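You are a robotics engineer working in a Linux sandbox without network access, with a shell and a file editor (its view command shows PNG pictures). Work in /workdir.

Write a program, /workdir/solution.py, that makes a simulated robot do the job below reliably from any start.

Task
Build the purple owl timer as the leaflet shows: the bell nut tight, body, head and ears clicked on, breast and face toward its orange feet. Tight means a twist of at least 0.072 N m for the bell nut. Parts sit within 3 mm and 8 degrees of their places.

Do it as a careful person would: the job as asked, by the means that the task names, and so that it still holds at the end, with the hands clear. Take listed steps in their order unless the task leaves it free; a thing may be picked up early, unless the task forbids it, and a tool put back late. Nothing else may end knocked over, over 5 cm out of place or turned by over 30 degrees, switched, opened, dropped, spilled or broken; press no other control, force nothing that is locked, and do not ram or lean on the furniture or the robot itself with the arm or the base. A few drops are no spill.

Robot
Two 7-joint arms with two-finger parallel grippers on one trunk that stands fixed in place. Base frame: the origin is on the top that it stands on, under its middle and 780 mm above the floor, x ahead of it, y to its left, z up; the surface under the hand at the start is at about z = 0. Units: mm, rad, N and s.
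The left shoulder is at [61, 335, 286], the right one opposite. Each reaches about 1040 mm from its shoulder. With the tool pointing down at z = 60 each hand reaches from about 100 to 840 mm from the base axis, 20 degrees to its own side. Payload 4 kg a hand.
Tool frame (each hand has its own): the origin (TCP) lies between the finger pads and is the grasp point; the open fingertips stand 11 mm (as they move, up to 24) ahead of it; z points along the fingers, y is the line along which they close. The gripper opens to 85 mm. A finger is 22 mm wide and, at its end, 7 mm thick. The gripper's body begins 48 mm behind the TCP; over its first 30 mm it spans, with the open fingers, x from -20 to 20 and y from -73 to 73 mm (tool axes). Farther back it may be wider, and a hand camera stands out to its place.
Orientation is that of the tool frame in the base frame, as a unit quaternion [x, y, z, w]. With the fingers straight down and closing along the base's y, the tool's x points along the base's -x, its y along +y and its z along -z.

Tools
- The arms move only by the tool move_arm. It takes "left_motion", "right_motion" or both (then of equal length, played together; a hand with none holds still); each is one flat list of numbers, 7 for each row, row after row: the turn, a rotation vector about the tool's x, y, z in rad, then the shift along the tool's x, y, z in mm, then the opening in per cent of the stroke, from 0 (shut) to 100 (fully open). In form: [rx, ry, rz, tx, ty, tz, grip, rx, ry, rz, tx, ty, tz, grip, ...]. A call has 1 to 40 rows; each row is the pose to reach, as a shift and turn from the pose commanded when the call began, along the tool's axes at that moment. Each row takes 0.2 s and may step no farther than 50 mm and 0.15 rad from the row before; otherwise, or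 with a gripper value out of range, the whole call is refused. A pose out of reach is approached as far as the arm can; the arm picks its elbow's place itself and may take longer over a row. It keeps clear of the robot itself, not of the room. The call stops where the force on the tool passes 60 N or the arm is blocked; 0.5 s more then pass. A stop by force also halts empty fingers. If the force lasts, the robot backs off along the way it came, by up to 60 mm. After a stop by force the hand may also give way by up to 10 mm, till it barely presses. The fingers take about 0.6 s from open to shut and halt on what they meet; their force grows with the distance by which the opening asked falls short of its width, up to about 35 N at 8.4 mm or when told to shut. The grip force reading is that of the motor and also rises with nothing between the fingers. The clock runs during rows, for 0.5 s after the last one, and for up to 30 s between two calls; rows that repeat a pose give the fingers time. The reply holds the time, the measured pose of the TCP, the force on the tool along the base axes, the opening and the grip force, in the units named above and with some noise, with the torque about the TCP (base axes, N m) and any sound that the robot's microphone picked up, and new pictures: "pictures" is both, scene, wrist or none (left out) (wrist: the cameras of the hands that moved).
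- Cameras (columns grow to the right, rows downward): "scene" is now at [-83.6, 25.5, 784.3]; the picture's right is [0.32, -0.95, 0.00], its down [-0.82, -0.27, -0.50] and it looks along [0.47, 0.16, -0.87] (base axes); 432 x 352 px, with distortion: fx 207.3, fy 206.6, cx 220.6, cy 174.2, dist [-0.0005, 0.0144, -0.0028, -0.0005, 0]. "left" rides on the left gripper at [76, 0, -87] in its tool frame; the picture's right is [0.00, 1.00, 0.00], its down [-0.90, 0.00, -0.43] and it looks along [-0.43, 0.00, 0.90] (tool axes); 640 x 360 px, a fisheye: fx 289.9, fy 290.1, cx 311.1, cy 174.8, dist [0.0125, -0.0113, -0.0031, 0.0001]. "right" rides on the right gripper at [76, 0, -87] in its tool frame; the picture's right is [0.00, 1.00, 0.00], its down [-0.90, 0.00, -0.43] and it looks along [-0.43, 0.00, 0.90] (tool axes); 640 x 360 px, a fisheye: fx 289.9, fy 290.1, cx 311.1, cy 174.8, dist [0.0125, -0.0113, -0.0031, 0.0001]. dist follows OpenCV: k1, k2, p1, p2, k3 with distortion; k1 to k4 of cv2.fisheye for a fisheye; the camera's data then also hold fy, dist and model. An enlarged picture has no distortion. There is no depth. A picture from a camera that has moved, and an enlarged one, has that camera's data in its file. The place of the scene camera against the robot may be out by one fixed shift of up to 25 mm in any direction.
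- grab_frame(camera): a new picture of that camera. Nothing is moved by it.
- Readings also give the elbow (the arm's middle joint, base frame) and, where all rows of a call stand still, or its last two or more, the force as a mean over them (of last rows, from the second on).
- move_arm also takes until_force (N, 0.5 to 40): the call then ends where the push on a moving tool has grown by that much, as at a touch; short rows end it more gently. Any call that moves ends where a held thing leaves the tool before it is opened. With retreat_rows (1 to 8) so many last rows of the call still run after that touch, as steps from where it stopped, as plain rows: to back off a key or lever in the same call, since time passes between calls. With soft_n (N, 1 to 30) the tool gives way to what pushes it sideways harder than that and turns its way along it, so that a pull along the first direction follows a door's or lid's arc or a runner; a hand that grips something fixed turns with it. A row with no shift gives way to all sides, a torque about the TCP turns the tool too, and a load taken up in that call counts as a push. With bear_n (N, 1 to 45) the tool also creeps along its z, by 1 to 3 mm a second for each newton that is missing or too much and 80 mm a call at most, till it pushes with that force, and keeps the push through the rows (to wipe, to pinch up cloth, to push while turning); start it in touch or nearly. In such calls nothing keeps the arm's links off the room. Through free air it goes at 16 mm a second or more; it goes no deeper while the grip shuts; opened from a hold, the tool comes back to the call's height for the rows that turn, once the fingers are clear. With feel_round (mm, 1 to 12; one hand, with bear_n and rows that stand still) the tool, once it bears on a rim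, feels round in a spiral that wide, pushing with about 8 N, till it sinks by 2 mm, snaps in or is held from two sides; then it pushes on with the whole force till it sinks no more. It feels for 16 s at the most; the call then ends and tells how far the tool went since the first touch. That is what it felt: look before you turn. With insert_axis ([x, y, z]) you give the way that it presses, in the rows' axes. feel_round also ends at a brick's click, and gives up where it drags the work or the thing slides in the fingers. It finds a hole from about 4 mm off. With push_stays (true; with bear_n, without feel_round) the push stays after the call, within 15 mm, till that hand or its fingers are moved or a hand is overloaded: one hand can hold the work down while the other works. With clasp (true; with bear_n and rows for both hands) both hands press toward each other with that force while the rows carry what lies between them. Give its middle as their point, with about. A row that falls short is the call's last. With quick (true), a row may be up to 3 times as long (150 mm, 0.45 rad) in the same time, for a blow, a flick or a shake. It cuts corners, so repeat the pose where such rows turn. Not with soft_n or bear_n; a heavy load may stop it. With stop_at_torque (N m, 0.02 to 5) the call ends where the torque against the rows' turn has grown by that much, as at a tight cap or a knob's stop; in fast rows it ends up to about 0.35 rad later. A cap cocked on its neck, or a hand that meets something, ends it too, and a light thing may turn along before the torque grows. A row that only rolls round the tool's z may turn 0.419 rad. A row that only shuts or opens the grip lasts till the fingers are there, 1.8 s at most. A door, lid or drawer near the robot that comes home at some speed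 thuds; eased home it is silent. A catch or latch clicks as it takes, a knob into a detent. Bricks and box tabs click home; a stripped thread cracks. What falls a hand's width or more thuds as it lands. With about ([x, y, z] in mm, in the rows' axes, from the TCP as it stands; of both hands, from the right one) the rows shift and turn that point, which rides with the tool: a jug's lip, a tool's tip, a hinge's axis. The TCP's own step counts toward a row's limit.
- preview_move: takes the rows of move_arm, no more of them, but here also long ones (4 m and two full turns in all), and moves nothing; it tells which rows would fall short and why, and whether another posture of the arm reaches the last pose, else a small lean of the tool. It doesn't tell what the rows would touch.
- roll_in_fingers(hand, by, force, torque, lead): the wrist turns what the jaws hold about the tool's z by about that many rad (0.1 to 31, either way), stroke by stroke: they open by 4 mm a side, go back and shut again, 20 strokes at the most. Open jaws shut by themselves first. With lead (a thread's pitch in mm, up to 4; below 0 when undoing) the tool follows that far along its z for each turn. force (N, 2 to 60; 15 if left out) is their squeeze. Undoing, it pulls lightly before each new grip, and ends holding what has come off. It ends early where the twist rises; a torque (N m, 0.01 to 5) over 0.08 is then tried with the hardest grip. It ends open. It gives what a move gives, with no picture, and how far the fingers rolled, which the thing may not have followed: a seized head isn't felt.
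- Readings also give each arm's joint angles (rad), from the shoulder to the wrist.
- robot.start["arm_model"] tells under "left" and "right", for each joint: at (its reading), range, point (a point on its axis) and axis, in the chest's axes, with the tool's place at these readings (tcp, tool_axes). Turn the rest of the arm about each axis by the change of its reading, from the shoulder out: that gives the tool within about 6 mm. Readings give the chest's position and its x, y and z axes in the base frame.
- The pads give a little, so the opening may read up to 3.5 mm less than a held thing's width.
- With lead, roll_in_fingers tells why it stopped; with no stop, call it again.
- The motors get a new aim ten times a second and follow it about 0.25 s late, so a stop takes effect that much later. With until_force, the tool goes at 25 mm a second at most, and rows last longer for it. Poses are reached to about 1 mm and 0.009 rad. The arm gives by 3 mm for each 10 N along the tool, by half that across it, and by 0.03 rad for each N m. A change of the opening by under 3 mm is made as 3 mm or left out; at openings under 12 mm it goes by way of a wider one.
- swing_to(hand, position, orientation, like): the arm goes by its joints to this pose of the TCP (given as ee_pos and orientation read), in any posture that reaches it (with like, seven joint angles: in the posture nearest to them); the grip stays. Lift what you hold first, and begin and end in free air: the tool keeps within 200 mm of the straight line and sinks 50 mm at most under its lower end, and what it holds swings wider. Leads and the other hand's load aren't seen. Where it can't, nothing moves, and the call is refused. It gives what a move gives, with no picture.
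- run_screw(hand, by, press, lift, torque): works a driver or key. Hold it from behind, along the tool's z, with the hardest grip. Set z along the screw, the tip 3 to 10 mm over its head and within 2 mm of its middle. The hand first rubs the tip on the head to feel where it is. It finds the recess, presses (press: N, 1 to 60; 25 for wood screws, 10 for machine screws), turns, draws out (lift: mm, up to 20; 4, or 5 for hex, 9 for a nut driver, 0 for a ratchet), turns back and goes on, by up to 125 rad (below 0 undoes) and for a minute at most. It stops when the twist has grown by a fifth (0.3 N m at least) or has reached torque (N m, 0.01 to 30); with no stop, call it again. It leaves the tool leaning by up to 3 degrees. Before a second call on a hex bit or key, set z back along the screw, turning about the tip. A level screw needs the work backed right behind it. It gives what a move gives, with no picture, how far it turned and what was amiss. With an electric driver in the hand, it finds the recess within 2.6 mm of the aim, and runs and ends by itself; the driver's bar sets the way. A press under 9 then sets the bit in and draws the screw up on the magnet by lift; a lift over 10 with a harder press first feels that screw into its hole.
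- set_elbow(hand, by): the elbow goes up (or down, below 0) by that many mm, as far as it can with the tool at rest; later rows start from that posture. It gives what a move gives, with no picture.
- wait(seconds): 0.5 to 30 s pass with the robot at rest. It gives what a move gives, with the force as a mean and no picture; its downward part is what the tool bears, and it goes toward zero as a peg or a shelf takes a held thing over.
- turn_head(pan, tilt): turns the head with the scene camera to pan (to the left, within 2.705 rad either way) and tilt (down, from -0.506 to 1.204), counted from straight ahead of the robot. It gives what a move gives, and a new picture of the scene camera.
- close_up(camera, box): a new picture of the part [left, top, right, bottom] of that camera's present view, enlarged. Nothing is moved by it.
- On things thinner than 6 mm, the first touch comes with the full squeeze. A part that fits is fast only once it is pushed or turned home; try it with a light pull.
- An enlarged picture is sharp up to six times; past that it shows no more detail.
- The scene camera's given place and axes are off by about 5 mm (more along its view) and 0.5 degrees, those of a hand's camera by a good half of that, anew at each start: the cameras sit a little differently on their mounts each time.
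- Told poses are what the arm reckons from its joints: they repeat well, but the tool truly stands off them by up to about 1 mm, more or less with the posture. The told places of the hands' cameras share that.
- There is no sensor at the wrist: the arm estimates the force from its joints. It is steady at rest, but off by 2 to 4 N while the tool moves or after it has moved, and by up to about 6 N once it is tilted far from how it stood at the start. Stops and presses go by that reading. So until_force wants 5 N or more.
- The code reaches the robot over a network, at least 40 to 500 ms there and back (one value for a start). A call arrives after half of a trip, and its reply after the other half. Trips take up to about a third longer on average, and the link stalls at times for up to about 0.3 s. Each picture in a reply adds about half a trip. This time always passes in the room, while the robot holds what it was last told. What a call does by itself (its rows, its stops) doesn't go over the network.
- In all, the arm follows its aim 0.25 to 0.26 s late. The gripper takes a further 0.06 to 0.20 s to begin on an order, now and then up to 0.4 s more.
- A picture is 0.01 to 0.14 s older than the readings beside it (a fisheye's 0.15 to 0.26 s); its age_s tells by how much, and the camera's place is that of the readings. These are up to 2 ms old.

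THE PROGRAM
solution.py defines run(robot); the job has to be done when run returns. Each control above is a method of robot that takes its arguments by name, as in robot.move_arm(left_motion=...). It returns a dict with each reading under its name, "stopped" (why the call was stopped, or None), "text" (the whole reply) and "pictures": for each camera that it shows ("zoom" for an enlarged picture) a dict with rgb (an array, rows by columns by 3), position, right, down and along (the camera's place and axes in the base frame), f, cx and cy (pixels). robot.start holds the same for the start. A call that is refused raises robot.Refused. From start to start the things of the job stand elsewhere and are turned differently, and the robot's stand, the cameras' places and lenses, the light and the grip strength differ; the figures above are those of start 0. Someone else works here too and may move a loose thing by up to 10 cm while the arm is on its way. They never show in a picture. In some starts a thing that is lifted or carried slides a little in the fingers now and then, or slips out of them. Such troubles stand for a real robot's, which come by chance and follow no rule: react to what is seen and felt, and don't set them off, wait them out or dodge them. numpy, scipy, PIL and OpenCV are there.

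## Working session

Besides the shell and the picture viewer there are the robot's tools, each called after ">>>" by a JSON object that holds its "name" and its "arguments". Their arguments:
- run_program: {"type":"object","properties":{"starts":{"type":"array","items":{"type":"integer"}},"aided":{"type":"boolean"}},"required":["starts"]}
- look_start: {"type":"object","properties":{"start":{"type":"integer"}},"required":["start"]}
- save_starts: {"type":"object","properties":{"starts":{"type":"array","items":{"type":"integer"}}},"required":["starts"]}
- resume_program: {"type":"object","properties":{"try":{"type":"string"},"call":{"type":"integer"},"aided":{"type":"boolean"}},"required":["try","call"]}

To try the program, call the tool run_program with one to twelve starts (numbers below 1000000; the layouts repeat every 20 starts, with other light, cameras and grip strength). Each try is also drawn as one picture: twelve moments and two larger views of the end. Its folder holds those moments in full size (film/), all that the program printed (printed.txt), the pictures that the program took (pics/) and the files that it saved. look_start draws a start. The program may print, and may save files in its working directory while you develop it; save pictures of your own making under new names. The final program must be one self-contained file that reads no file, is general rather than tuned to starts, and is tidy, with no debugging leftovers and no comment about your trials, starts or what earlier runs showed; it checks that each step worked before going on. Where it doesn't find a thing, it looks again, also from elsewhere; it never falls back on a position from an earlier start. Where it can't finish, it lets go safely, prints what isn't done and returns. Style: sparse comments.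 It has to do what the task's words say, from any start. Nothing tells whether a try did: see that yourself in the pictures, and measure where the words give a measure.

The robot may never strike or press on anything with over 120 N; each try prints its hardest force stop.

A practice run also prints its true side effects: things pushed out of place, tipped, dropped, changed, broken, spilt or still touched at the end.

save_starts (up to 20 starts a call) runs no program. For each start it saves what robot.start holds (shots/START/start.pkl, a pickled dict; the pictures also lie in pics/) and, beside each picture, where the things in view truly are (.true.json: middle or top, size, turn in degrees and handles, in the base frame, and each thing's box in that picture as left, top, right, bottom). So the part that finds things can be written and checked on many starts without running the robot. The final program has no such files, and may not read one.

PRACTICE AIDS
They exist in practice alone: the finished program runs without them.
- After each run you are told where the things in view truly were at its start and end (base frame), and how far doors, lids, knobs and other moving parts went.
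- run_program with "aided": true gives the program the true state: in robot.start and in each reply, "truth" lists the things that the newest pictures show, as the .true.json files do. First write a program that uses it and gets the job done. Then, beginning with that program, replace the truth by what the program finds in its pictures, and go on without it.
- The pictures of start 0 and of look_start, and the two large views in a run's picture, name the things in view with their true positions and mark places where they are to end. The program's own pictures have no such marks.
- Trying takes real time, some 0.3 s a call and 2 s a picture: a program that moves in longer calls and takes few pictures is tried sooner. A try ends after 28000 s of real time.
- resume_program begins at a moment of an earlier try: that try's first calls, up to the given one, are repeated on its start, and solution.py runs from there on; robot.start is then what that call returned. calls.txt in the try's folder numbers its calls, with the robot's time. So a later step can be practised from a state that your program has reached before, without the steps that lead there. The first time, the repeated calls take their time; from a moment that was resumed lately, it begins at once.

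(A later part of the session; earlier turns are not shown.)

View /tmp/m.png

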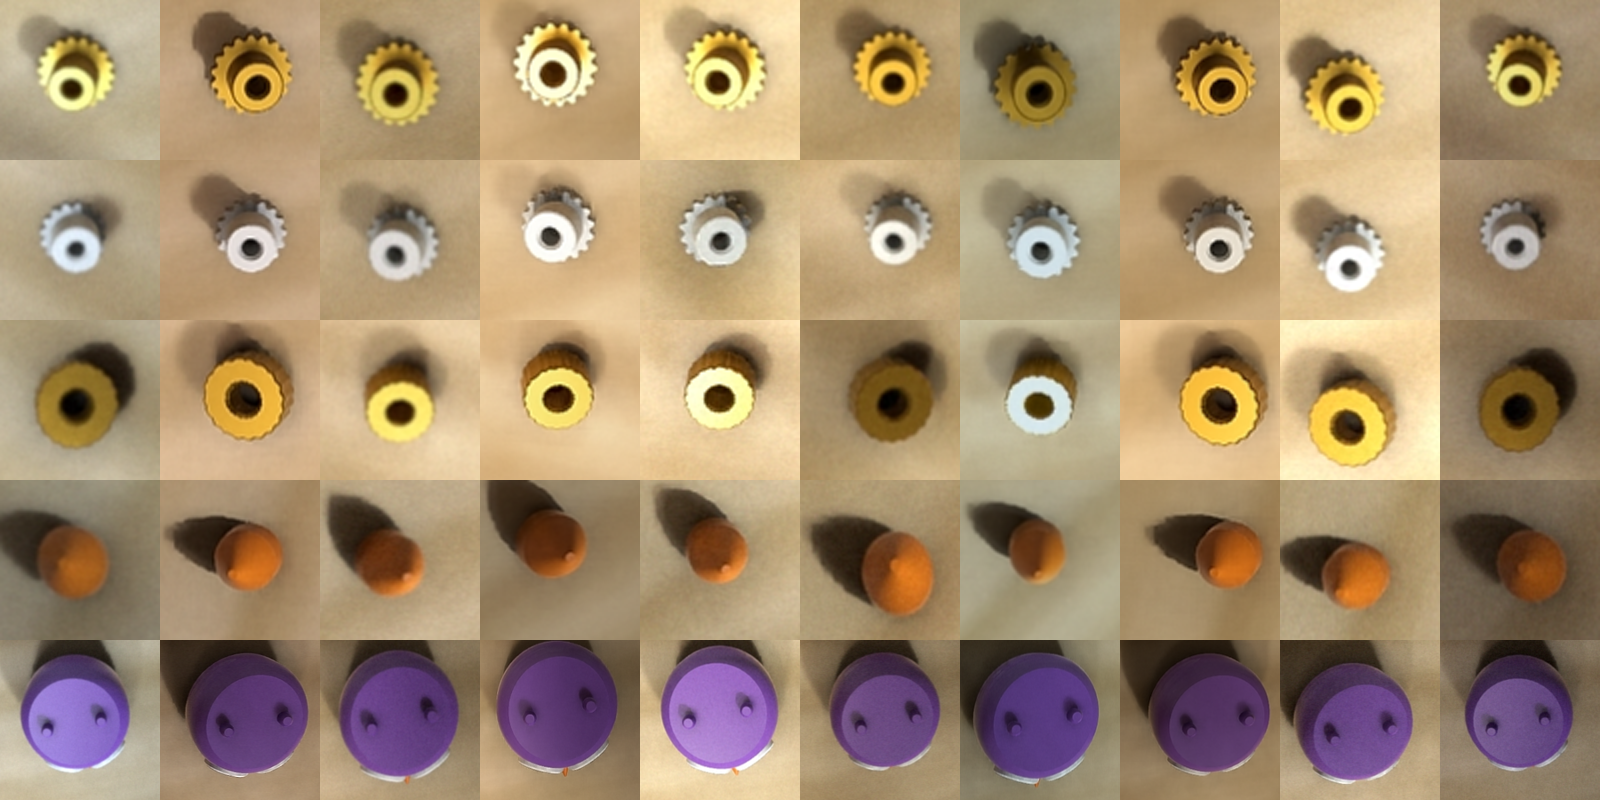

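```bash
cd /workdir; ls; wc -l src/*.py; cat src/a_core.py
```

```text
dev
log.txt
pics
runs
shots
solution.py
src
start0
tab.py
  270 src/a_core.py
  169 src/b_view.py
  195 src/c_hand.py
  132 src/d_parts.py
  132 src/e_bench.py
  150 src/f_find.py
  212 src/g_job.py
 1260 total
"""Builds the purple owl timer. Units are mm and rad; poses are 4 x 4 matrices."""
import functools
import itertools
from typing import NamedTuple

import cv2
import numpy as np
from scipy import ndimage
from scipy.spatial.transform import Rotation

X, Y, Z = np.eye(3)
norm = np.linalg.norm


class Trouble(Exception):
    pass


def pose(p=(0, 0, 0), turn=(0, 0, 0)):
    T = np.eye(4)
    T[:3, :3] = Rotation.from_rotvec(np.array(turn, float)).as_matrix()
    T[:3, 3] = p
    return T


def inv(T):
    out = np.eye(4)
    out[:3, :3] = T[:3, :3].T
    out[:3, 3] = -T[:3, :3].T @ T[:3, 3]
    return out


def apply(T, points):
    return np.asarray(points, float) @ T[:3, :3].T + T[:3, 3]


def turn_of(T):
    return Rotation.from_matrix(T[:3, :3]).as_rotvec()


def rigid(T):
    return pose(T[:3, 3], turn_of(T))


def yaw_of(T):
    return np.arctan2(-T[0, 1], T[1, 1])


def lean_of(T):
    return np.arccos(np.clip(T[2, 2], -1, 1))


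def wrap(a):
    return (a + np.pi) % (2 * np.pi) - np.pi


def unit(v):
    return v / (norm(v, axis=-1, keepdims=True) + 1e-12)


# ---------------------------------------------------------------- shapes

class Shape:
    """A part's edges and solids in its own frame: z up from its foot, x toward the owl's back."""

    def __init__(self):
        self.points, self.tangents, self.lathes, self.prisms = [], [], [], []
        self.pale = None

    def ring(self, centre, r, axis=Z):
        a = np.linspace(0, 2 * np.pi, int(np.clip(5 * r, 20, 90)), endpoint=False)[:, None]
        u = unit(np.cross(axis, X if axis[2] else Z))
        v = np.cross(axis, u)
        self.points.append(centre + r * (np.cos(a) * u + np.sin(a) * v))
        self.tangents.append(np.cos(a) * v - np.sin(a) * u)
        return self

    def line(self, *corners):
        for a, b in itertools.pairwise(np.array(corners, float)):
            n = int(max(2, norm(b - a) / 1.5))
            self.points.append(a + (np.arange(n)[:, None] + 1) / (n + 1) * (b - a))
            self.tangents.append(np.tile(unit(b - a), (n, 1)))
        return self

    def lathe(self, profile, rings=(), outlines=(), at=(0, 0, 0)):
        profile, at = np.array(profile, float), np.array(at, float)
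        self.lathes.append((profile, outlines, at))
        for i in rings:
            self.ring(at + profile[i, 1] * Z, profile[i, 0])
        return self

    def prism(self, corners, y0, y1):
        """A convex solid: anticlockwise (x, z) corners, drawn out along y."""
        c = np.array(corners, float)
        d = unit(np.roll(c, -1, 0) - c)
        normals = np.vstack([np.c_[d[:, 1], 0 * d[:, 0], -d[:, 0]], Y, -Y])
        offsets = np.r_[d[:, 1] * c[:, 0] - d[:, 0] * c[:, 1], max(y0, y1), -min(y0, y1)]
        self.prisms.append((normals, offsets))
        return self

    def box(self, x0, x1, y0, y1, z0, z1):
        return self.prism([(x0, z0), (x1, z0), (x1, z1), (x0, z1)], y0, y1)

    def cloud(self):
        """Points spread over the surface."""
        points = list(self.points)
        for profile, _, at in self.lathes:
            for a, b in itertools.pairwise(profile):
                for r, z in np.linspace(a, b, 2 + int(norm(b - a) / 4)):
                    turns = np.linspace(0, 2 * np.pi, 8 + int(1.5 * r), endpoint=False)
                    points.append(at + np.c_[r * np.cos(turns), r * np.sin(turns), z + 0 * turns])
        return np.concatenate(points)

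    def hides(self, points, eye):
        ray = unit(eye - points)
        hidden = np.zeros(len(points), bool)
        for profile, _, at in self.lathes:
            q = (points - at)[:, None] + ray[:, None] * np.r_[0.5, 1:12, 12:170:2.5][:, None]
            r, z = np.hypot(q[..., 0], q[..., 1]), q[..., 2]
            near = (r < profile[:, 0].max()) & (z > profile[:, 1].min()) & (z < profile[:, 1].max())
            r, z, inside = r[near], z[near], np.zeros(near.sum(), bool)
            for (r0, z0), (r1, z1) in zip(profile, np.roll(profile, -1, 0)):
                if z0 != z1:
                    inside ^= ((z0 > z) != (z1 > z)) & (r < r0 + (z - z0) * (r1 - r0) / (z1 - z0))
            hidden[np.nonzero(near)[0][inside]] = True
        for normals, offsets in self.prisms:
            rate = ray @ normals.T + 1e-12
            t = (offsets - 0.1 - points @ normals.T) / rate
            hidden |= np.where(rate < 0, t, 0.3).max(1) < np.where(rate > 0, t, 1e3).min(1)
        return hidden

    def edges(self, eye):
        points, tangents = list(self.points), list(self.tangents)
        for profile, outlines, at in self.lathes:
            for first, last in outlines:
                for p, t in outline(profile[first:last + 1], eye - at):
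                    points.append(at + p)
                    tangents.append(t)
        points, tangents = np.concatenate(points), np.concatenate(tangents)
        seen = ~self.hides(points, eye)
        return points[seen], tangents[seen]


def outline(profile, eye):
    """The two silhouette lines of a smooth surface of revolution."""
    r, z = profile.T
    middles = (z[1:] + z[:-1]) / 2
    heights = np.linspace(z[0], z[-1], 400)
    radii = np.interp(heights, z, r)
    slopes = np.interp(heights, middles, np.diff(r) / np.diff(z))
    cos = (radii + slopes * (eye[2] - heights)) / (np.hypot(eye[0], eye[1]) + 1e-9)
    ok = abs(cos) < 1
    if ok.sum() < 3:
        return
    for side in (1, -1):
        a = np.arctan2(eye[1], eye[0]) + side * np.arccos(cos[ok])
        points = np.c_[radii[ok] * np.cos(a), radii[ok] * np.sin(a), heights[ok]]
        steps = np.cross(np.diff(points, axis=0), unit(eye - points[1:]))
        pick = 1 + np.nonzero(np.diff(np.floor(np.cumsum(norm(steps, axis=1)) / 1.2 + 0.5)))[0]
        normals = np.c_[np.cos(a), np.sin(a), -slopes[ok]][pick]
        yield points[pick], unit(np.cross(normals, eye - points[pick]))


PINS = {"red": (18.7, 15.8), "white": (23.5, 0.0), "gold": (15.0, -16.9)}
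PLATE, POST_TOP, PIN_TOP = 22.0, 60.0, 42.0


def base_shape():
    s = Shape().lathe([(0, 0), (38, 0), (38, 16), (34, 16), (34, 20.5), (32.5, PLATE), (3, PLATE),
                       (3, 58.5), (2, POST_TOP), (0, POST_TOP)], [2, 3, 4, 5, 8], [(1, 2), (6, 7)])
    for x, y in PINS.values():
        s.ring(np.array([x, y, PLATE + 0.1]), 5.2)
        s.lathe([(0, PLATE), (1.8, PLATE), (1.8, 40), (0.8, PIN_TOP), (0, PIN_TOP)], [], [(1, 2)], (x, y, 0))
    for side in (1, -1):
        s.line((-39, 4.2 * side, 4), (-50, 4.2 * side, 4), (-50, 18 * side, 4))
    return s


def sleeve_shape(radius, height, bore, mouth, teeth=0):
    foot = [(teeth, 0), (teeth, 3.2), (radius, 3.2)] if teeth else [(radius, 0)]
    n = len(foot)
    profile = [(bore, 0), *foot, (radius, height - 0.6), (radius - 0.6, height), (mouth, height),
               (bore, height - mouth + bore)]
    return Shape().lathe(profile, [0, n, n + 1, n + 3, n + 4], [(n, n + 1)])


def bridge_shape():
    s = sleeve_shape(8.5, 12, 3.4, 4.65)
    for x, y in PINS.values():
        s.lathe([(2.5, 0), (5.5, 0), (5.5, 2.6), (5.1, 3), (3.6, 3), (2.5, 1.9)], [1, 2, 4, 5], [], (x, y, 0))
        along = unit(np.array([x, y, 0]))
        for side in (2.5, -2.5):
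            edge = side * np.cross(Z, along) + 2.5 * Z
            s.line(edge + 9 * along, edge + (x, y, 0) - 5.5 * along)
    return s


def bell_shape():
    return Shape().lathe([(3.35, 8.4), (19, 5), (19, 0), (21, 0), (21, 6), (17.3, 8.6), (12, 10), (3.35, 10)],
                         [0, 2, 3, 4, 6, 7], [(3, 4)])


def body_shape():
    s = Shape().lathe([(34.5, 0), (38.1, 0), (39.6, 10), (39.3, 20), (37.2, 31), (32.6, 42), (27, 51), (27, 60),
                       (23.4, 60), (21.1, 56.2), (21.1, 50)], [1, 7, 8, 9], [(1, 6), (6, 7)])
    for k in (1, -1):
        s.box(-8.9, 8.9, 39 * k, 50.8 * k, 13.2, 24.5)
        for z in (13.2, 24.5):
            s.line((-8.9, 39 * k, z), (-8.9, 50.8 * k, z), (8.9, 50.8 * k, z), (8.9, 39 * k, z))
        s.line(*[(x, y * k, 24.5) for x, y in ((-6.3, 41.1), (-6.3, 48.1), (6.3, 48.1), (6.3, 41.1), (-6.3, 41.1))])
        for x in (-8.9, 8.9):
            s.line((x, 50.8 * k, 13.2), (x, 50.8 * k, 24.5))
    s.pale = np.array([(-r * np.cos(a), r * np.sin(a), z) for r, z in ((40, 14), (39.7, 20), (38.8, 25), (37.8, 30))
                       for a in np.linspace(-0.35, 0.35, 8)])
    return s


def head_shape():
    s = Shape().lathe([(0, 0), (20.5, 0), (20.5, 6), (25, 6), (27.5, 12), (28.1, 19), (28, 26), (26.6, 32),
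                       (22.5, 38), (0, 38)], [1, 3, 8], [(1, 2), (3, 8)])
    for k in (1, -1):
        s.lathe([(0, 38), (3, 38), (3, 42), (2, 44), (0, 44)], [1, 3], [(1, 2)], (0, 13.5 * k, 0))
        for r in (11.1, 6.1):
            s.ring(np.array([-26.2, 11.95 * k, 21.8]), r, np.array([-0.913, 0.408 * k, 0]))
    s.pale = np.array([(-r * np.cos(a), k * r * np.sin(a), z) for r, z in ((28.5, 16), (28.5, 23), (28, 27), (27.5, 30))
                       for a in np.linspace(0.25, 0.6, 4) for k in (1, -1)])
    return s


def wing_shape():
    corners = [(-6, 10), (6, 10), (13, 20), (12, 32), (0, 46.4), (-12, 32), (-13, 20)]
    s = Shape().prism(corners, -3, 3).box(-6, 6, -3, 3, 0, 10)
    for y in (-3, 3):
        s.line(*[(x, y, z) for x, z in [(6, 0), *corners[1:], corners[0], (-6, 0), (6, 0)]])
    for x, z in [*corners[2:], (6, 0), (-6, 0)]:
        for dy in (-0.5, 0, 0.5):
            s.line((x, dy - 2.5, z), (x, dy + 2.5, z))
    return s


def ear_shape():
    return Shape().lathe([(0, 0), (6.9, 0), (6.9, 7.5), (6.1, 11), (4.1, 15), (1, 20), (0, 20)],
                         [1, 2, 5], [(1, 2), (2, 5)])


def fingertip(width):
    """How far the fingertips stand ahead of the TCP at this opening."""
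    return np.sqrt(57.15 ** 2 - (width / 2 - 5.7) ** 2) - 32.8


def finger_boxes(width):
    """The x, y and z ranges that the finger on the tool's +y side fills."""
    y, z = width / 2, fingertip(width)
    return [(-11, 11, y, y + 6.7, z - 37.5, z), (-11, 11, y + 6.7, y + 15, z - 30, z - 12),
            (-14, 14, y + 6.7, y + 22, z - 42, z - 30), (-20, 20, y + 0.5, y + 33, z - 80, z - 39)]


def finger_shape(width):
    s, tip = Shape(), fingertip(width)
    for k in (1, -1):
        for x0, x1, y0, y1, z0, z1 in finger_boxes(width):
            s.box(x0, x1, k * y0, k * y1, z0, z1)
        y = width / 2 + 0.05
        for out in (1.53, 6.6):
            s.line((10.85, k * (y + out), tip - 4), (10.85, k * (y + out), tip - 34))
        s.line((6, k * y, tip), (-6, k * y, tip)).line((-10.85, k * y, tip - 4), (-10.85, k * y, tip - 21))
        for x, back in ((10.85, 37.25), (9.58, 1.27)) * 3:
            s.line((x, k * (y + 1.5), tip - back), (x, k * (y + 6.5), tip - back))
    return s
```

```bash
cd /workdir; cat src/b_view.py src/c_hand.py
```

```text
# ---------------------------------------------------------------- fitting shapes to pictures

def camera_of(picture):
    T = pose(picture["position"])
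    T[:3, :3] = Rotation.from_matrix(np.c_[picture["right"], picture["down"], picture["along"]]).as_matrix()
    return T


def likeness(hue, colour):
    """1 where a hue (log red / green, log green / blue) is this colour, falling to 0."""
    return np.exp(-0.5 * (((hue - np.array(colour)) / (0.25, 0.4)) ** 2).sum(-1))


class View:
    """An undistorted picture of the ball round point, with its camera's pose and what may block the sight."""

    def __init__(self, picture, camera, tool, width, point, radius):
        self.rgb, self.f, self.point, self.radius = picture["rgb"], picture["f"], point, radius
        self.centre = np.array([picture["cx"], picture["cy"]])
        self.camera, self.tool, self.width = camera, tool, width
        self.blockers = [(finger_shape(width), tool)]
        logs = np.log(cv2.GaussianBlur(self.rgb.astype(np.float32), (0, 0), 0.9) + 15)
        self.tones = np.dstack([0.6 * logs.mean(2), logs[..., 0] - logs[..., 1], logs[..., 1] - logs[..., 2]])
        self.tensors = {}

    def project(self, points):
        q = (points - self.camera[:3, 3]) @ self.camera[:3, :3]
        return self.centre + self.f * q[..., :2] / np.maximum(q[..., 2:], 1)

    def inside(self, uv):
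        return ((uv > 3) & (uv < np.array(self.rgb.shape[1::-1]) - 4)).all(-1)

    def on_level(self, uv, z):
        """The points at height z that these pixels show."""
        rays = np.c_[(uv - self.centre) / self.f, np.ones(len(uv))] @ self.camera[:3, :3].T
        return self.camera[:3, 3] + rays * (z - self.camera[2, 3]) / rays[:, 2:]

    def hues(self, points):
        u, v = np.rint(self.project(points[~self.blocked(points)])).astype(int).T
        return self.tones[v, u, 1:]

    def patches(self, colour, radius):
        """The pixels in the middle of patches of about this colour and size, the clearest first."""
        inner = cv2.GaussianBlur(self.tones[::4, ::4], (0, 0), 0.4 * radius / 4)
        around = [ndimage.shift(inner, (0.45 * radius * np.cos(a), 0.45 * radius * np.sin(a), 0), order=0, mode="nearest")
                  for a in np.arange(8) * np.pi / 4]
        contrast = np.sort(norm((inner - around) * (0.5, 1, 1), axis=3), axis=0)[1]
        clear = likeness(inner[..., 1:], colour) * contrast / (contrast + 0.2)
        v, u = np.nonzero((clear == ndimage.maximum_filter(clear, int(radius / 4) * 2 + 1)) & (clear > 0.1))
        return 4 * np.c_[u, v][np.argsort(-clear[v, u])]

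    def scale(self, T):
        return self.f / norm(T[:3, 3] - self.camera[:3, 3])

    def blocked(self, points):
        hidden = ~self.inside(self.project(points))
        for shape, T in self.blockers:
            hidden |= shape.hides(apply(inv(T), points), apply(inv(T), self.camera[:3, 3]))
        return hidden

    def edges(self, shape, T):
        points, tangents = shape.edges(apply(inv(T), self.camera[:3, 3]))
        seen = ~self.blocked(apply(T, points))
        return points[seen], tangents[seen]

    def draw(self, poses, points, tangents):
        """Pixels and pixel normals of edge samples, for one pose or a stack of them."""
        turn = np.swapaxes(poses[..., :3, :3], -1, -2)
        world = points @ turn + poses[..., None, :3, 3]
        uv = self.project(world)
        return uv, unit(self.project(world + 0.05 * tangents @ turn) - uv)[..., ::-1] * (1, -1)

    def support(self, uv, normals, blur):
        """0 to 1 for each sample: how clearly the picture has an edge there that runs the same way."""
        blur = round(float(np.clip(blur, 0.8, 6)), 1)
        if blur not in self.tensors:
            smooth = cv2.GaussianBlur(self.tones, (0, 0), blur)
            gx, gy = (cv2.Sobel(smooth, -1, *d) * (blur + 0.5) / 8 for d in ((1, 0), (0, 1)))
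            self.tensors[blur] = np.dstack([(gx * gx).sum(2), 2 * (gx * gy).sum(2), (gy * gy).sum(2)])
        ok = self.inside(uv)
        u, v = np.moveaxis(np.rint(uv * ok[..., None]).astype(int), -1, 0)
        xx, xy, yy = np.moveaxis(self.tensors[blur][v, u], -1, 0)
        across = abs(xx * normals[..., 0] ** 2 + xy * normals[..., 0] * normals[..., 1] + yy * normals[..., 1] ** 2)
        across, along = np.sqrt(across), np.sqrt(abs(xx + yy - across))
        return ok * np.maximum(across - 1.5 * along, 0) / (across + 0.02)

    def offsets(self, uv, normals, reach):
        """Distance along each normal to the best edge within reach, and its weight."""
        steps = np.arange(-reach - 1.5, reach + 1.51, 0.5)
        q = (uv[:, None] + steps[:, None] * normals[:, None]).astype(np.float32)
        line = cv2.remap(self.tones, q[..., 0], q[..., 1], cv2.INTER_LINEAR, borderMode=cv2.BORDER_REPLICATE)
        slope, steps = norm(line[:, 4:] - line[:, :-4], axis=2), steps[2:-2]
        k = np.clip(np.argmax(slope * np.exp(-0.5 * (steps / reach) ** 2), 1), 1, len(steps) - 2)
        a, b, c = (slope[np.arange(len(k)), k + i] for i in (-1, 0, 1))
        shift = np.clip(0.5 * (a - c) / np.minimum(a - 2 * b + c, -1e-6), -1, 1)
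        return steps[k] + 0.5 * shift, np.minimum(b / 0.12, 1) * ((b >= a) & (b >= c))


def nudged(frame, twists, T):
    """T moved by twists (shift, turn) that are given in frame."""
    twists = np.asarray(twists, float)
    moves = np.zeros(twists.shape[:-1] + (4, 4))
    moves[..., :3, :3] = Rotation.from_rotvec(twists[..., 3:]).as_matrix()
    moves[..., :3, 3], moves[..., 3, 3] = twists[..., :3], 1
    return frame @ moves @ inv(frame) @ T


def refine(sights, T, frame, spread, start, reaches):
    """Draws the edge samples of each view onto its edges; spread tells how freely each twist may go."""
    twist, free = np.array(start, float), np.nonzero(spread)[0]
    prior = np.diag(1 / np.asarray(spread, float)[free] ** 2)
    for reach in reaches:
        trials, rows = nudged(frame, twist + np.vstack([np.zeros(6), 1e-4 * np.eye(6)[free]]), T), []
        for view, samples in sights:
            uv, normals = view.draw(trials, *samples)
            rows.append((((uv[1:] - uv[0]) * normals[0]).sum(2).T / 1e-4, *view.offsets(uv[0], normals[0], reach)))
        jacobian, offsets, weights = map(np.concatenate, zip(*rows))
        step = np.zeros(len(free))
        for _ in range(5):
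            w = weights / (1 + ((offsets - jacobian @ step) / (0.35 * reach)) ** 2)
            step = np.linalg.solve(jacobian.T * w @ jacobian + prior, jacobian.T * w @ offsets - prior @ twist[free])
        twist[free] += step
    return rigid(nudged(frame, twist, T))


def match(view, shape, T):
    samples = view.edges(shape, T)
    return view.support(*view.draw(T, *samples), 1).mean() if len(samples[0]) >= 15 else 0.0


def faces_front(view, shape, T):
    """Above 0 where the pale patches of a purple part lie as T has them, below 0 where they lie opposite."""
    votes, eye = 0, apply(inv(T), view.camera[:3, 3])
    for k in (1, -1):
        points = shape.pale * (k, k, 1)
        facing = ((unit(points * (1, 1, 0)) + 0.15 * Z) * unit(eye - points)).sum(1) > 0.35
        hues = view.hues(apply(T, points[facing]))
        votes += k * np.sign(0.2 - hues[:, 0] + hues[:, 1]).sum()
    return votes / len(shape.pale)


def fit(views, shape, guesses, span, spread, frame=None, step=0.5, tries=3):
    """Searches +-span around each guess in the first view, then refines in all. Returns the pose and its match.

    span and spread are twists in frame, or along the base's axes if there is none."""
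    view, starts = views[0], []
    blur = 0.45 * step * view.scale(guesses[0])
    for T in guesses:
        pivot, samples = pose(T[:3, 3]) if frame is None else frame, view.edges(shape, T)
        if len(samples[0]) < 15:
            continue
        size = max(norm(apply(inv(pivot) @ T, samples[0]), axis=1).mean(), 5)
        steps = np.r_[[step] * 3, [step / size] * 3]
        grid = np.array(list(itertools.product(*[d * np.arange(-(s // d), s // d + 1) for s, d in zip(span, steps)])))
        few = [a[::1 + len(a) // 160] for a in samples]
        scores = np.concatenate([view.support(*view.draw(nudged(pivot, some, T), *few), blur).mean(1)
                                 for some in np.array_split(grid, 1 + len(grid) // 1500)])
        for _ in range(1 + (tries - 1) // len(guesses)):
            starts.append((scores.max(), T, pivot, grid[np.argmax(scores)]))
            scores[(abs(grid - starts[-1][3]) < 2.5 * steps).all(1)] = 0
    best, reach = (guesses[0], 0.0), float(np.clip(round(2.5 * blur), 3, 8))
    for score, T, pivot, start in sorted(starts, key=lambda s: -s[0])[:tries]:
        sights = [(v, v.edges(shape, nudged(pivot, start, T))) for v in views]
        if score > 0 and all(len(samples[0]) >= 15 for _, samples in sights):
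            found = refine(sights, T, pivot, spread, start, (reach, reach, 3, 2, 2))
            best = max(best, (found, np.mean([match(v, shape, found) for v in views])), key=lambda b: b[1])
    return best


# ---------------------------------------------------------------- the hands

PARKS = {"left": (260, 670, 330), "right": (400, -290, 370)}
WRIST, NEAREST, FARTHEST = 310.0, 243.0, 735.0
PALM = [(-25, 25, 0, 45, -78, -48), (-45, 45, 0, 45, -200, -78), (45, 100, 0, 40, -125, -66),
        (-60, 60, 0, 60, -370, -200)]


def tool_at(spot):
    """The tool's pose for a spot: x, y, z, yaw, and tilt about the line along which the fingers close."""
    (c, cos), (s, sin) = np.cos(spot[3:]), np.sin(spot[3:])
    return np.array([[-c * cos, -s, -c * sin, spot[0]], [-s * cos, c, -s * sin, spot[1]],
                     [sin, 0, -cos, spot[2]], [0, 0, 0, 1]])


def spot_of(tool, near):
    """The spot for a tool pose, with its yaw within half a turn of near."""
    return np.r_[tool[:3, 3], near + wrap(yaw_of(tool) - near), np.arctan2(tool[2, 0], -tool[2, 2])]


def above(spot, height):
    return spot + (0, 0, height, 0, 0)


def path(last, stops, pace, turn):
    spots = []
    for stop in stops:
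        steps = max(norm(stop[:3] - last[:3]) / pace, norm(stop[3:] - last[3:]) / turn, 1)
        spots += list(np.linspace(last, stop, int(np.ceil(steps)) + 1)[1:])
        last = stop
    return spots


@functools.cache
def hand_cloud(width):
    """Points on the hand's outside, in the tool's frame."""
    points = []
    for box in finger_boxes(width) + PALM:
        ranges = np.reshape(box, (3, 2))
        grid = np.array(list(itertools.product(*[np.linspace(a, b, 2 + int((b - a) / 16)) for a, b in ranges])))
        points.append(grid[((grid == ranges[:, 0]) | (grid == ranges[:, 1])).any(1)])
    points = np.concatenate(points)
    return np.vstack([points, points * (1, -1, 1)])


def clearance(tool, width, points):
    """The least distance, up to 8 mm, from the hand to these points."""
    boxes = np.reshape(finger_boxes(width) + PALM, (-1, 3, 2))
    q = apply(inv(tool), points)
    q = q[q[:, 2] < 33, None]
    q[..., 1] = abs(q[..., 1])
    gaps = np.maximum(np.maximum(boxes[..., 0] - q, q - boxes[..., 1]), 0)
    return np.sqrt((gaps ** 2).sum(2).min(initial=64))


class Hand:
    def __init__(self, robot, side):
        self.robot, self.side, self.reply = robot, side, robot.start
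        model = robot.start["arm_model"][side]
        self.shoulder = np.array(robot.start["chest position"]) + (*model["point"][0][:2], 0)
        self.swivel_sense, self.roll_sense = np.sign(np.array(model["axis"])[[0, 6], 2])
        self.opening = min(self.width, 85)
        self.lens = robot.start["pictures"][side]
        self.told = self.mount = inv(self.tool) @ camera_of(self.lens)
        self.calibrated, self.clicks = False, 0
        self.resync()

    def reading(self, name):
        return np.array(self.reply[f"{self.side}_{name}"], float)

    @property
    def tool(self):
        return pose(self.reading("ee_pos"), Rotation.from_quat(self.reading("orientation")).as_rotvec())

    @property
    def width(self):
        return float(self.reading("width"))

    def easy_yaw(self, point):
        """The yaw that puts the last joint in the middle of its range."""
        return np.arctan2(*(point[:2] - self.shoulder[:2])[::-1]) - np.pi

    def resync(self):
        self.aim = self.tool
        self.spot = spot_of(self.aim, self.easy_yaw(self.aim[:3, 3]) + self.roll_sense * self.reading("joint angles")[6])

    def eased(self, spot):
        """The same pose, with the yaw that this hand would take it at."""
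        easy = self.easy_yaw(spot)
        return np.r_[spot[:3], easy + wrap(spot[3] - easy), spot[4]]

    def strain(self, spot):
        """How near the arm comes to its limits at this spot: 0 at ease, 1 or more out of reach."""
        wrist = apply(tool_at(spot), -WRIST * Z)
        span = norm(wrist - self.shoulder)
        roll = abs(spot[3] - self.easy_yaw(wrist))
        return max(0, (NEAREST + 34 - span) / 30, (span - FARTHEST + 34) / 30, (roll - 1.9) / 0.8,
                   (200 - norm(wrist[:2])) / 90)

    def weigh(self, options):
        """The costs of these options with this arm's strain added, and their spots as it would take them."""
        spots = np.array([self.eased(spot) for _, spot, _ in options])
        strains = np.array([max(self.strain(spot), self.strain(above(spot, 60))) for spot in spots])
        return np.where(strains < 1, 4 * strains, np.inf) + [cost for cost, _, _ in options], spots

    def motion(self, spots):
        rows, turn = [], np.zeros(3)
        for spot in spots:
            step = inv(self.aim) @ tool_at(spot)
            short = turn_of(step)
            turn = min(short, short - 2 * np.pi * unit(short), key=lambda w: norm(w - turn))
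            rows += [*turn, *step[:3, 3], self.opening / 0.85]
        return {f"{self.side}_motion": [float(v) for v in rows]}

    def reaches(self, *stops):
        try:
            return "short" not in self.robot.preview_move(**self.motion(path(self.spot, stops, 150, 0.6)[:40]))["text"]
        except self.robot.Refused:
            return False

    def move(self, *stops, opening=None, pace=45, rest=1, **options):
        """Goes straight from stop to stop. Returns whether it got to the last one."""
        if opening is not None:
            self.opening = min(opening, 85)
        spots = path(self.spot, stops or [self.spot], pace, 0.13)
        spots += spots[-1:] * rest
        while spots:
            count = 40 if np.ptp([self.spot, *spots], axis=0)[3:].sum() < 2.9 else 22
            some, spots = spots[:count], spots[count:]
            self.reply = self.robot.move_arm(**self.motion(some), pictures="none", **options)
            self.clicks += any(word in str(self.reply.get("heard")) for word in ("snap", "click"))
            if self.reply["stopped"]:
                trail = np.linspace([self.spot, *some[:-1]], some, 20).reshape(-1, 5)
                some = [trail[np.argmin(norm(trail[:, :3] - self.reading("ee_pos"), axis=1))]]
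            self.spot, self.aim = some[-1], tool_at(some[-1])
            error = inv(self.aim) @ self.tool
            if norm(error[:3, 3]) > 1.5 or norm(turn_of(error)) > 0.015:
                self.resync()
            if self.opening == 0 and "left the tool" in str(self.reply["stopped"]):
                raise Trouble("it slipped out of the fingers")
            if self.reply["stopped"] or norm(error[:3, 3]) > 4:
                return False
        return True

    def go(self, *stops, **options):
        """A move through free air."""
        if not self.move(*stops, **options):
            if self.reply["stopped"] or norm(self.spot[:2] - stops[-1][:2]) > 15 or not self.move(stops[-1], **options):
                raise Trouble(f"the {self.side} arm fell short")

    def lower(self, spot, force=8, pace=2.5):
        """Goes down to spot till something firm is in the way. Returns the height that is left."""
        for _ in range(4):
            height = self.spot[2]
            if self.move(spot, pace=pace, until_force=force) or self.spot[2] > height - 1 or self.spot[2] < spot[2] + 3:
                break
        return self.reading("ee_pos")[2] - spot[2]

    def shut(self):
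        self.move(opening=0, rest=2)
        return self.width

    def park(self):
        """Goes up and aside, and takes the posture with the elbow on top."""
        place = np.array(PARKS[self.side], float)
        self.move(above(self.spot, max(0, 280 - self.spot[2])), rest=0)
        self.move(np.r_[place, self.spot[3], 0], rest=0)
        yaw = self.easy_yaw(place)
        quaternion = Rotation.from_matrix(tool_at(np.r_[place, yaw, 0])[:3, :3]).as_quat()
        self.reply = self.robot.swing_to(hand=self.side, position=place.tolist(), orientation=quaternion.tolist(),
                                         like=[self.swivel_sense * (yaw + np.pi), 0.2, 0, 1.6, 0, 1.35, 0])
        self.resync()

    def calibrate(self):
        """Finds how the camera really sits on the hand, from where it shows the fingers."""
        self.move(opening=60, rest=3)
        view, fingers = self.look(apply(self.tool, 5 * Z), 44), finger_shape(self.width)
        view.blockers, fingers.prisms = [], []
        seen, score = fit([view], fingers, [view.tool], (9, 9, 13, 0, 0, 0), (4, 4, 6, 0.005, 0.005, 0.005),
                          frame=view.camera, step=0.8, tries=6)
        if score > 0.66:
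            self.mount, self.calibrated = inv(seen) @ view.camera, True

    def look(self, point, radius):
        """An enlarged view of the ball around point."""
        q = apply(inv(self.tool @ self.mount), point)
        half = np.clip(self.lens["f"] * radius / norm(q), 54, 175)
        middle = (self.lens["cx"], self.lens["cy"]) + self.lens["f"] * np.arctan2(norm(q[:2]), q[2]) * unit(q[:2])
        middle = np.clip(middle, half, np.array(self.lens["rgb"].shape[1::-1]) - half)
        box = [int(v) for v in (*(middle - half), *(middle + half))]
        picture = self.robot.close_up(camera=self.side, box=box)["pictures"]["zoom"]
        tool = camera_of(picture) @ inv(self.told)
        return View(picture, tool @ self.mount, tool, self.width, point, radius)
```

```bash
cd /workdir; cat src/d_parts.py src/e_bench.py
```

```text
# ---------------------------------------------------------------- the parts

def across(*degrees):
    return np.radians([half + d for half in (0, 180) for d in degrees])


ANY_YAW = across(*range(0, 180, 6))
HALF_TURN = pose(turn=np.pi * Z)


class Grip(NamedTuple):
    """The pads meet the part's axis at height, aside of their middle and back from their tips, at an angle to it."""
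    width: float
    height: float
    angle: float
    aside: float
    back: float
    yaws: np.ndarray

    def spots(self, T):
        axis = T[:3, 2]
        lying = np.hypot(*axis[:2]) > 0.2
        for yaw in np.arctan2(axis[1], axis[0]) + across(0) if lying else yaw_of(T) + self.yaws:
            lean = np.arctan2(axis @ (np.cos(yaw), np.sin(yaw), 0), axis[2])
            spot = np.r_[apply(T, self.height * Z), yaw, wrap(self.angle + lean)]
            spot[:3] = apply(tool_at(spot), (-self.aside, 0, self.back - fingertip(self.width)))
            yield spot


class Part:
    """top and side: width and height of the grip when it stands and when it lies; yaws: its grips, if it has a front.

    drops: heights over the seat to let go at; slack: how far over its seat it may come to rest before it is fastened."""

    def __init__(self, name, shape, colour, parent=None, seat=(0, 0, 0), top=(0, 0), side=None, yaws=None,
                 drops=(0,), slack=0, push=0):
        self.name, self.shape, self.colour, self.parent, self.seat = name, shape, colour, parent, pose(seat)
        self.top, self.side, self.yaws, self.drops, self.slack, self.push = top, side, yaws, drops, slack, push
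        self.radius, self.height = norm(shape.cloud[:, :2], axis=1).max(), shape.cloud[:, 2].max()
        self.middle, self.size = self.height / 2 * Z, np.hypot(self.radius, self.height / 2)
        self.round, self.flat, self.threaded = yaws is None, name == "wing", name == "bell nut"
        self.pose, self.fitted = None, parent is None

    @property
    def place(self):
        return self.parent.pose @ self.seat

    @property
    def cloud(self):
        return apply(self.pose, self.shape.cloud)

    def resting(self, yaw, lean, level):
        """Its pose, with its middle over the origin, when it leans so on that level."""
        T = pose(turn=yaw * Z) @ pose(turn=lean * X) @ pose(-self.middle)
        return pose((level - apply(T, self.shape.cloud)[:, 2].min()) * Z) @ T

    def grips(self, target):
        """The ways to hold it on its way to target, each with a cost."""
        if lean_of(self.pose) < 0.3 and lean_of(target) < 0.3:
            width, height = self.top
            tilts = [0] if self.threaded and np.allclose(target, self.place) else np.radians(range(-24, 25, 6))
            return [(12 * abs(tilt) + (tilt < 0),
                     Grip(width, height + 4 + 9 * np.sin(abs(tilt)), tilt, 0, 4, ANY_YAW if self.round else self.yaws))
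                    for tilt in tilts]
        yaws, backs = (across(90), (0, 1.5)) if self.flat else (across(*range(0, 180, 30)), (2.5, 4.5, 7))
        return [(6 / (back + 1) + abs(aside) / 7, Grip(*self.side, angle, aside, back, yaws))
                for angle in np.radians(range(-180, 180, 10)) for aside in (-7, 0, 7) for back in backs]


def leaflet():
    """The base, then the other parts in the order in which they go on."""
    grey, brass, purple = (0.04, 0.05), (0.3, 0.8), (0.36, -0.45)
    base = Part("base", base_shape(), grey, yaws=across(0))
    body = Part("body", body_shape(), purple, base, (0, 0, 16), (54, 52), (54, 55.5), ANY_YAW, slack=4.5, push=32)
    head = Part("head", head_shape(), purple, body, (0, 0, 54), (56, 12), (56, 21), across(0), slack=3, push=32)
    gears = [Part(f"{name} gear", sleeve_shape(6, 13, 2.2, 3.15, teeth), colour, base, (*PINS[name], PLATE),
                  (12, 4.5), (2 * teeth - 1, 2), drops=(5, 10, 13), slack=16)
             for name, teeth, colour in (("white", 8.5, (0.1, 0.15)), ("red", 7.5, (0.7, 0.25)), ("gold", 9.5, brass))]
    return [
        base, *gears,
        Part("spring barrel", sleeve_shape(11, 13, 3.4, 4.3, 12.5), grey, base, (0, 0, PLATE), (22, 6), (24, 3),
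             drops=(9, 12), slack=16),
        Part("bridge", bridge_shape(), brass, base, (0, 0, 35), (17, 4.5), (17, 8), across(-10, -5, 0, 5, 10),
             slack=4.5),
        Part("bell", bell_shape(), grey, base, (0, 0, 39.6), (42, 1.3), (42, 3), slack=7),
        Part("bell nut", sleeve_shape(8.8, 11, 3.2, 4.1), brass, base, (0, 0, 49.6), (17.6, 2), (17.6, 5.5), slack=8),
        body,
        *[Part("wing", wing_shape(), (0.3, -0.2), body, (0, y, 16), (6, 34), (26, 22), across(0), slack=6)
          for y in (44.6, -44.6)],
        head,
        *[Part("ear", ear_shape(), (0.62, 0.75), head, (0, y, 38), (13.8, 1.5), (13.8, 4), slack=6, push=25)
          for y in (13.5, -13.5)]]


def judge(view, part, T):
    """How well the part's edges and colour at T agree with the view, 0 to 1."""
    hues = view.hues(apply(T, part.shape.cloud * (0.75, 0.75, 1)))
    if len(hues) < 0.4 * len(part.shape.cloud):
        return 0.0
    return match(view, part.shape, T) * np.sqrt(likeness(np.median(hues, 0), part.colour))


def fronted(views, part, T):
    """T, or T turned half round if the views show the part's face or breast on the other side."""
    if part.threaded and lean_of(T) > 2.8:
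        return T @ pose(2 * part.middle, np.pi * X)
    wrong = part.shape.pale is not None and sum(faces_front(view, part.shape, T) for view in views) < -0.1
    return T @ HALF_TURN if wrong else T


def detect(view, part, level, leans, most=None):
    """(score, pose) for the likeliest patches of the view, as the part standing or lying on this level."""
    turns = np.radians(range(0, 360, 15))
    rests = [part.resting(yaw, lean, level) for lean in np.radians(leans)
             for yaw in (turns[:1] if part.round and abs(np.sin(lean)) < 0.01 else turns)]
    step, span = 0.7 + part.size / 25, 4 + 0.4 * part.size
    tip, turn = 0.2 * any(leans), 0.3 * (any(leans) or not part.round)
    spread, blockers, found = (9, 9, 3 * any(leans), tip, tip, turn), view.blockers, []
    seeds = view.patches(part.colour, 0.8 * part.size * view.scale(pose(view.point)))
    middles = view.on_level(seeds, apply(rests[0], part.middle)[2])
    seeds = seeds[(abs(middles - view.point)[:, :2].max(1) < 0.85 * view.radius) & ~view.blocked(middles)]
    for uv in seeds[:most or (16 if len(rests) == 1 else 4)]:
        guesses = [pose(view.on_level([uv], apply(T, part.middle)[2])[0] * (1, 1, 0)) @ T for T in rests]
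        view.blockers = blockers[:1]
        T, _ = fit([view], part.shape, guesses, (span, span, 0, 0, 0, 0), spread, step=step, tries=5)
        if lean_of(T) > 0.3 and not (part.round or part.flat):
            T, _ = fit([view], part.shape, [T @ pose(turn=a * Z) for a in turns], (4, 4, 0, 0, 0, 0), spread, step=step)
        view.blockers = blockers
        found.append((judge(view, part, T), fronted([view], part, T)))
    return found


# ---------------------------------------------------------------- the board, and ways over it

WORK_AREA = (230, -80), (400, 430)
STEEPEST = np.radians(61)


class Plan(NamedTuple):
    cost: float
    hand: Hand
    grip: Grip
    index: int
    pick: np.ndarray
    put: np.ndarray
    drop: float


class Bench:
    """What is known of the board and the things on it. The field is the part of it that the kit spans."""

    def __init__(self):
        self.parts = leaflet()
        self.base = self.parts[0]
        self.fixtures = np.zeros((0, 3))
        self.board, self.field = 30.0, np.array(WORK_AREA, float)

    def others(self, part):
        return [p for p in self.parts if p is not part and p.pose is not None]

    def obstacles(self, but):
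        return np.concatenate([self.fixtures, *[p.cloud for p in self.others(but)]])

    def add_fixtures(self):
        """Notes the jig round the base and the wings' holders."""
        jig = Shape().lathe([(40, 10), (56, 10), (56, 0)])
        holder = Shape().line(*[(x, y, 12) for y in (-7, 0, 7) for x in (-11, 11)])
        self.fixtures = np.concatenate([apply(self.base.pose, jig.cloud),
                                        *[apply(p.pose, holder.cloud) for p in self.others(None) if p.flat]])

    def taken(self, part, T):
        """Whether part at T would lie where another part is."""
        middle = apply(T, part.middle)
        return any(norm(apply(p.pose, p.middle)[:2] - middle[:2]) < (9 if p.fitted else 0.8 * p.radius)
                   for p in self.others(part) if part.name == p.name or not p.fitted)

    def outside(self, points):
        return norm(points[..., :2] - np.clip(points[..., :2], *self.field), axis=-1)

    def overhang(self, points):
        """How far these points would have to rise to be safe from whatever may stand round the field."""
        unseen = np.minimum(20 * np.sqrt(np.maximum(self.outside(points) - 30, 0)), 240)
        return (self.board + unseen - points[:, 2]).max()

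    def tiles(self, margin):
        """Places to look at, so as to cover the field and this much more."""
        xs, ys = (np.linspace(a - margin, b + margin, 2 + int((b - a + 2 * margin) / 200)) for a, b in self.field.T)
        return [np.array([x, y]) for k, x in enumerate(xs) for y in ys[::1 if k % 2 else -1]]

    def free_places(self, part):
        """The three barest places in the field."""
        points = self.obstacles(part)[::3, :2]
        grid = np.array(list(itertools.product(*[np.arange(a, b + 1, 10) for a, b in self.field.T])))
        room = np.array([min(norm(points - p, axis=1).min(), part.radius + 45) for p in grid])
        room -= 0.12 * norm(grid - self.field.mean(0), axis=1)
        for _ in range(3):
            best = grid[np.argmax(room)]
            room[norm(grid - best, axis=1) < 60] = -np.inf
            yield np.r_[best, self.board]

    def route(self, start, end, opening, part=None, grasp=None):
        """The stops of a low way between two spots that passes over everything; part is in the hand."""
        corner = np.minimum(start[:2], end[:2]) - 600
        heights = np.full((600, 600), self.board + (0 if part else 62))
        points = self.obstacles(part)
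        np.maximum.at(heights, tuple(np.clip((points[:, :2] - corner) / 4, 0, 599).astype(int).T), points[:, 2])
        heights = ndimage.maximum_filter(heights, 5)
        cloud = hand_cloud(round(opening))
        if part:
            cloud = np.vstack([cloud, apply(grasp, part.shape.cloud)])

        def need(spot):
            q = apply(tool_at(spot), cloud)
            rise = (heights[tuple(((q[:, :2] - corner) / 4).astype(int).T)] - q[:, 2]).max() + 9
            return spot[2] + (rise if part else max(rise, self.overhang(q)))

        def through(via):
            way = np.array([start, *path(start, [via, end], 16, 0.16)])
            needs = np.array([need(spot) for spot in way])
            needs = np.maximum([max(start[2], needs[0]), *needs[:-1]], [*needs[1:], max(end[2], needs[-1])]).clip(needs)
            way[:, 2] = np.minimum(np.maximum.accumulate(needs), np.maximum.accumulate(needs[::-1])[::-1])
            return way

        side = np.r_[np.cross(Z, unit((end - start)[:3] * (1, 1, 0))), 0, 0]
        vias = [(start + end) / 2 + d * side for d in ((0, 45, -45, 90, -90, 130, -130) if part else (0,))]
        ways = [through(via) for via in vias[:1] + [via for via in vias[1:] if self.outside(via) == 0]]
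        way = min(ways, key=lambda w: (w[1:, 2] - self.board) @ norm(np.diff(w[:, :2], axis=0), axis=1))
        bends = norm(np.diff(way, 2, axis=0), axis=1) > 0.01
        return [way[0], *way[1:-1][bends], way[-1], end]

    def options(self, part, T, grip, opening, drops):
        """For each of the grip's spots with part at T: a cost, the spot, and how far it was raised."""
        own, points = apply(T, part.shape.cloud), self.obstacles(part)
        points = points[(norm(points[:, :2] - T[:2, 3], axis=1) < 200) & (points[:, 2] > own[:, 2].min() - 3)]
        for spot in grip.spots(T):
            outer = apply(tool_at(spot), hand_cloud(round(grip.width)))
            if abs(spot[4]) > STEEPEST or outer[:, 2].min() < own[:, 2].min() - 0.5:
                yield np.inf, spot, 0
                continue
            cost, drop = min((8 / (clearance(tool_at(above(spot, drop)), opening, points) + 0.01) + 0.2 * drop, drop)
                             for drop in drops)
            exposed = max(self.overhang(outer), 0) * (0.02 + 0.15 * (abs(spot[4]) > 0.45))
            yield cost - 0.2 * drops[0] + exposed + 2 * spot[4] ** 2, above(spot, drop), drop

    def plans(self, part, target, drops, hands, busy):
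        """The ways to bring part to target, the best first."""
        plans, upright = [], lean_of(part.pose) < 0.3 and lean_of(target) < 0.3
        for cost, grip in part.grips(target):
            picks = list(self.options(part, part.pose, grip, grip.width + 12, (0,)))
            best = min(picks, key=lambda option: option[0])
            if best[0] > 14 or not upright and clearance(tool_at(best[1]), grip.width + 4, part.cloud) == 0:
                continue
            puts = list(self.options(part, target, grip, grip.width + 5, drops))
            for hand in hands:
                (a, starts), (b, ends) = (hand.weigh(options) for options in (picks, puts))
                turn = abs(ends[:, 3] - starts[:, 3:4])
                total = (a + 0.2 * abs(starts[:, 3] - hand.spot[3]))[:, None] + b + 0.3 * turn + (turn > 0.06)
                if upright and not part.round:
                    total[~np.eye(len(a), dtype=bool)] = np.inf
                plans += [Plan(cost + total[i, j] + (hand is not busy), hand, grip, i, starts[i], ends[j], puts[j][2])
                          for i, j in zip(*np.nonzero(total < 20))]
        return sorted(plans, key=lambda plan: plan.cost)
```

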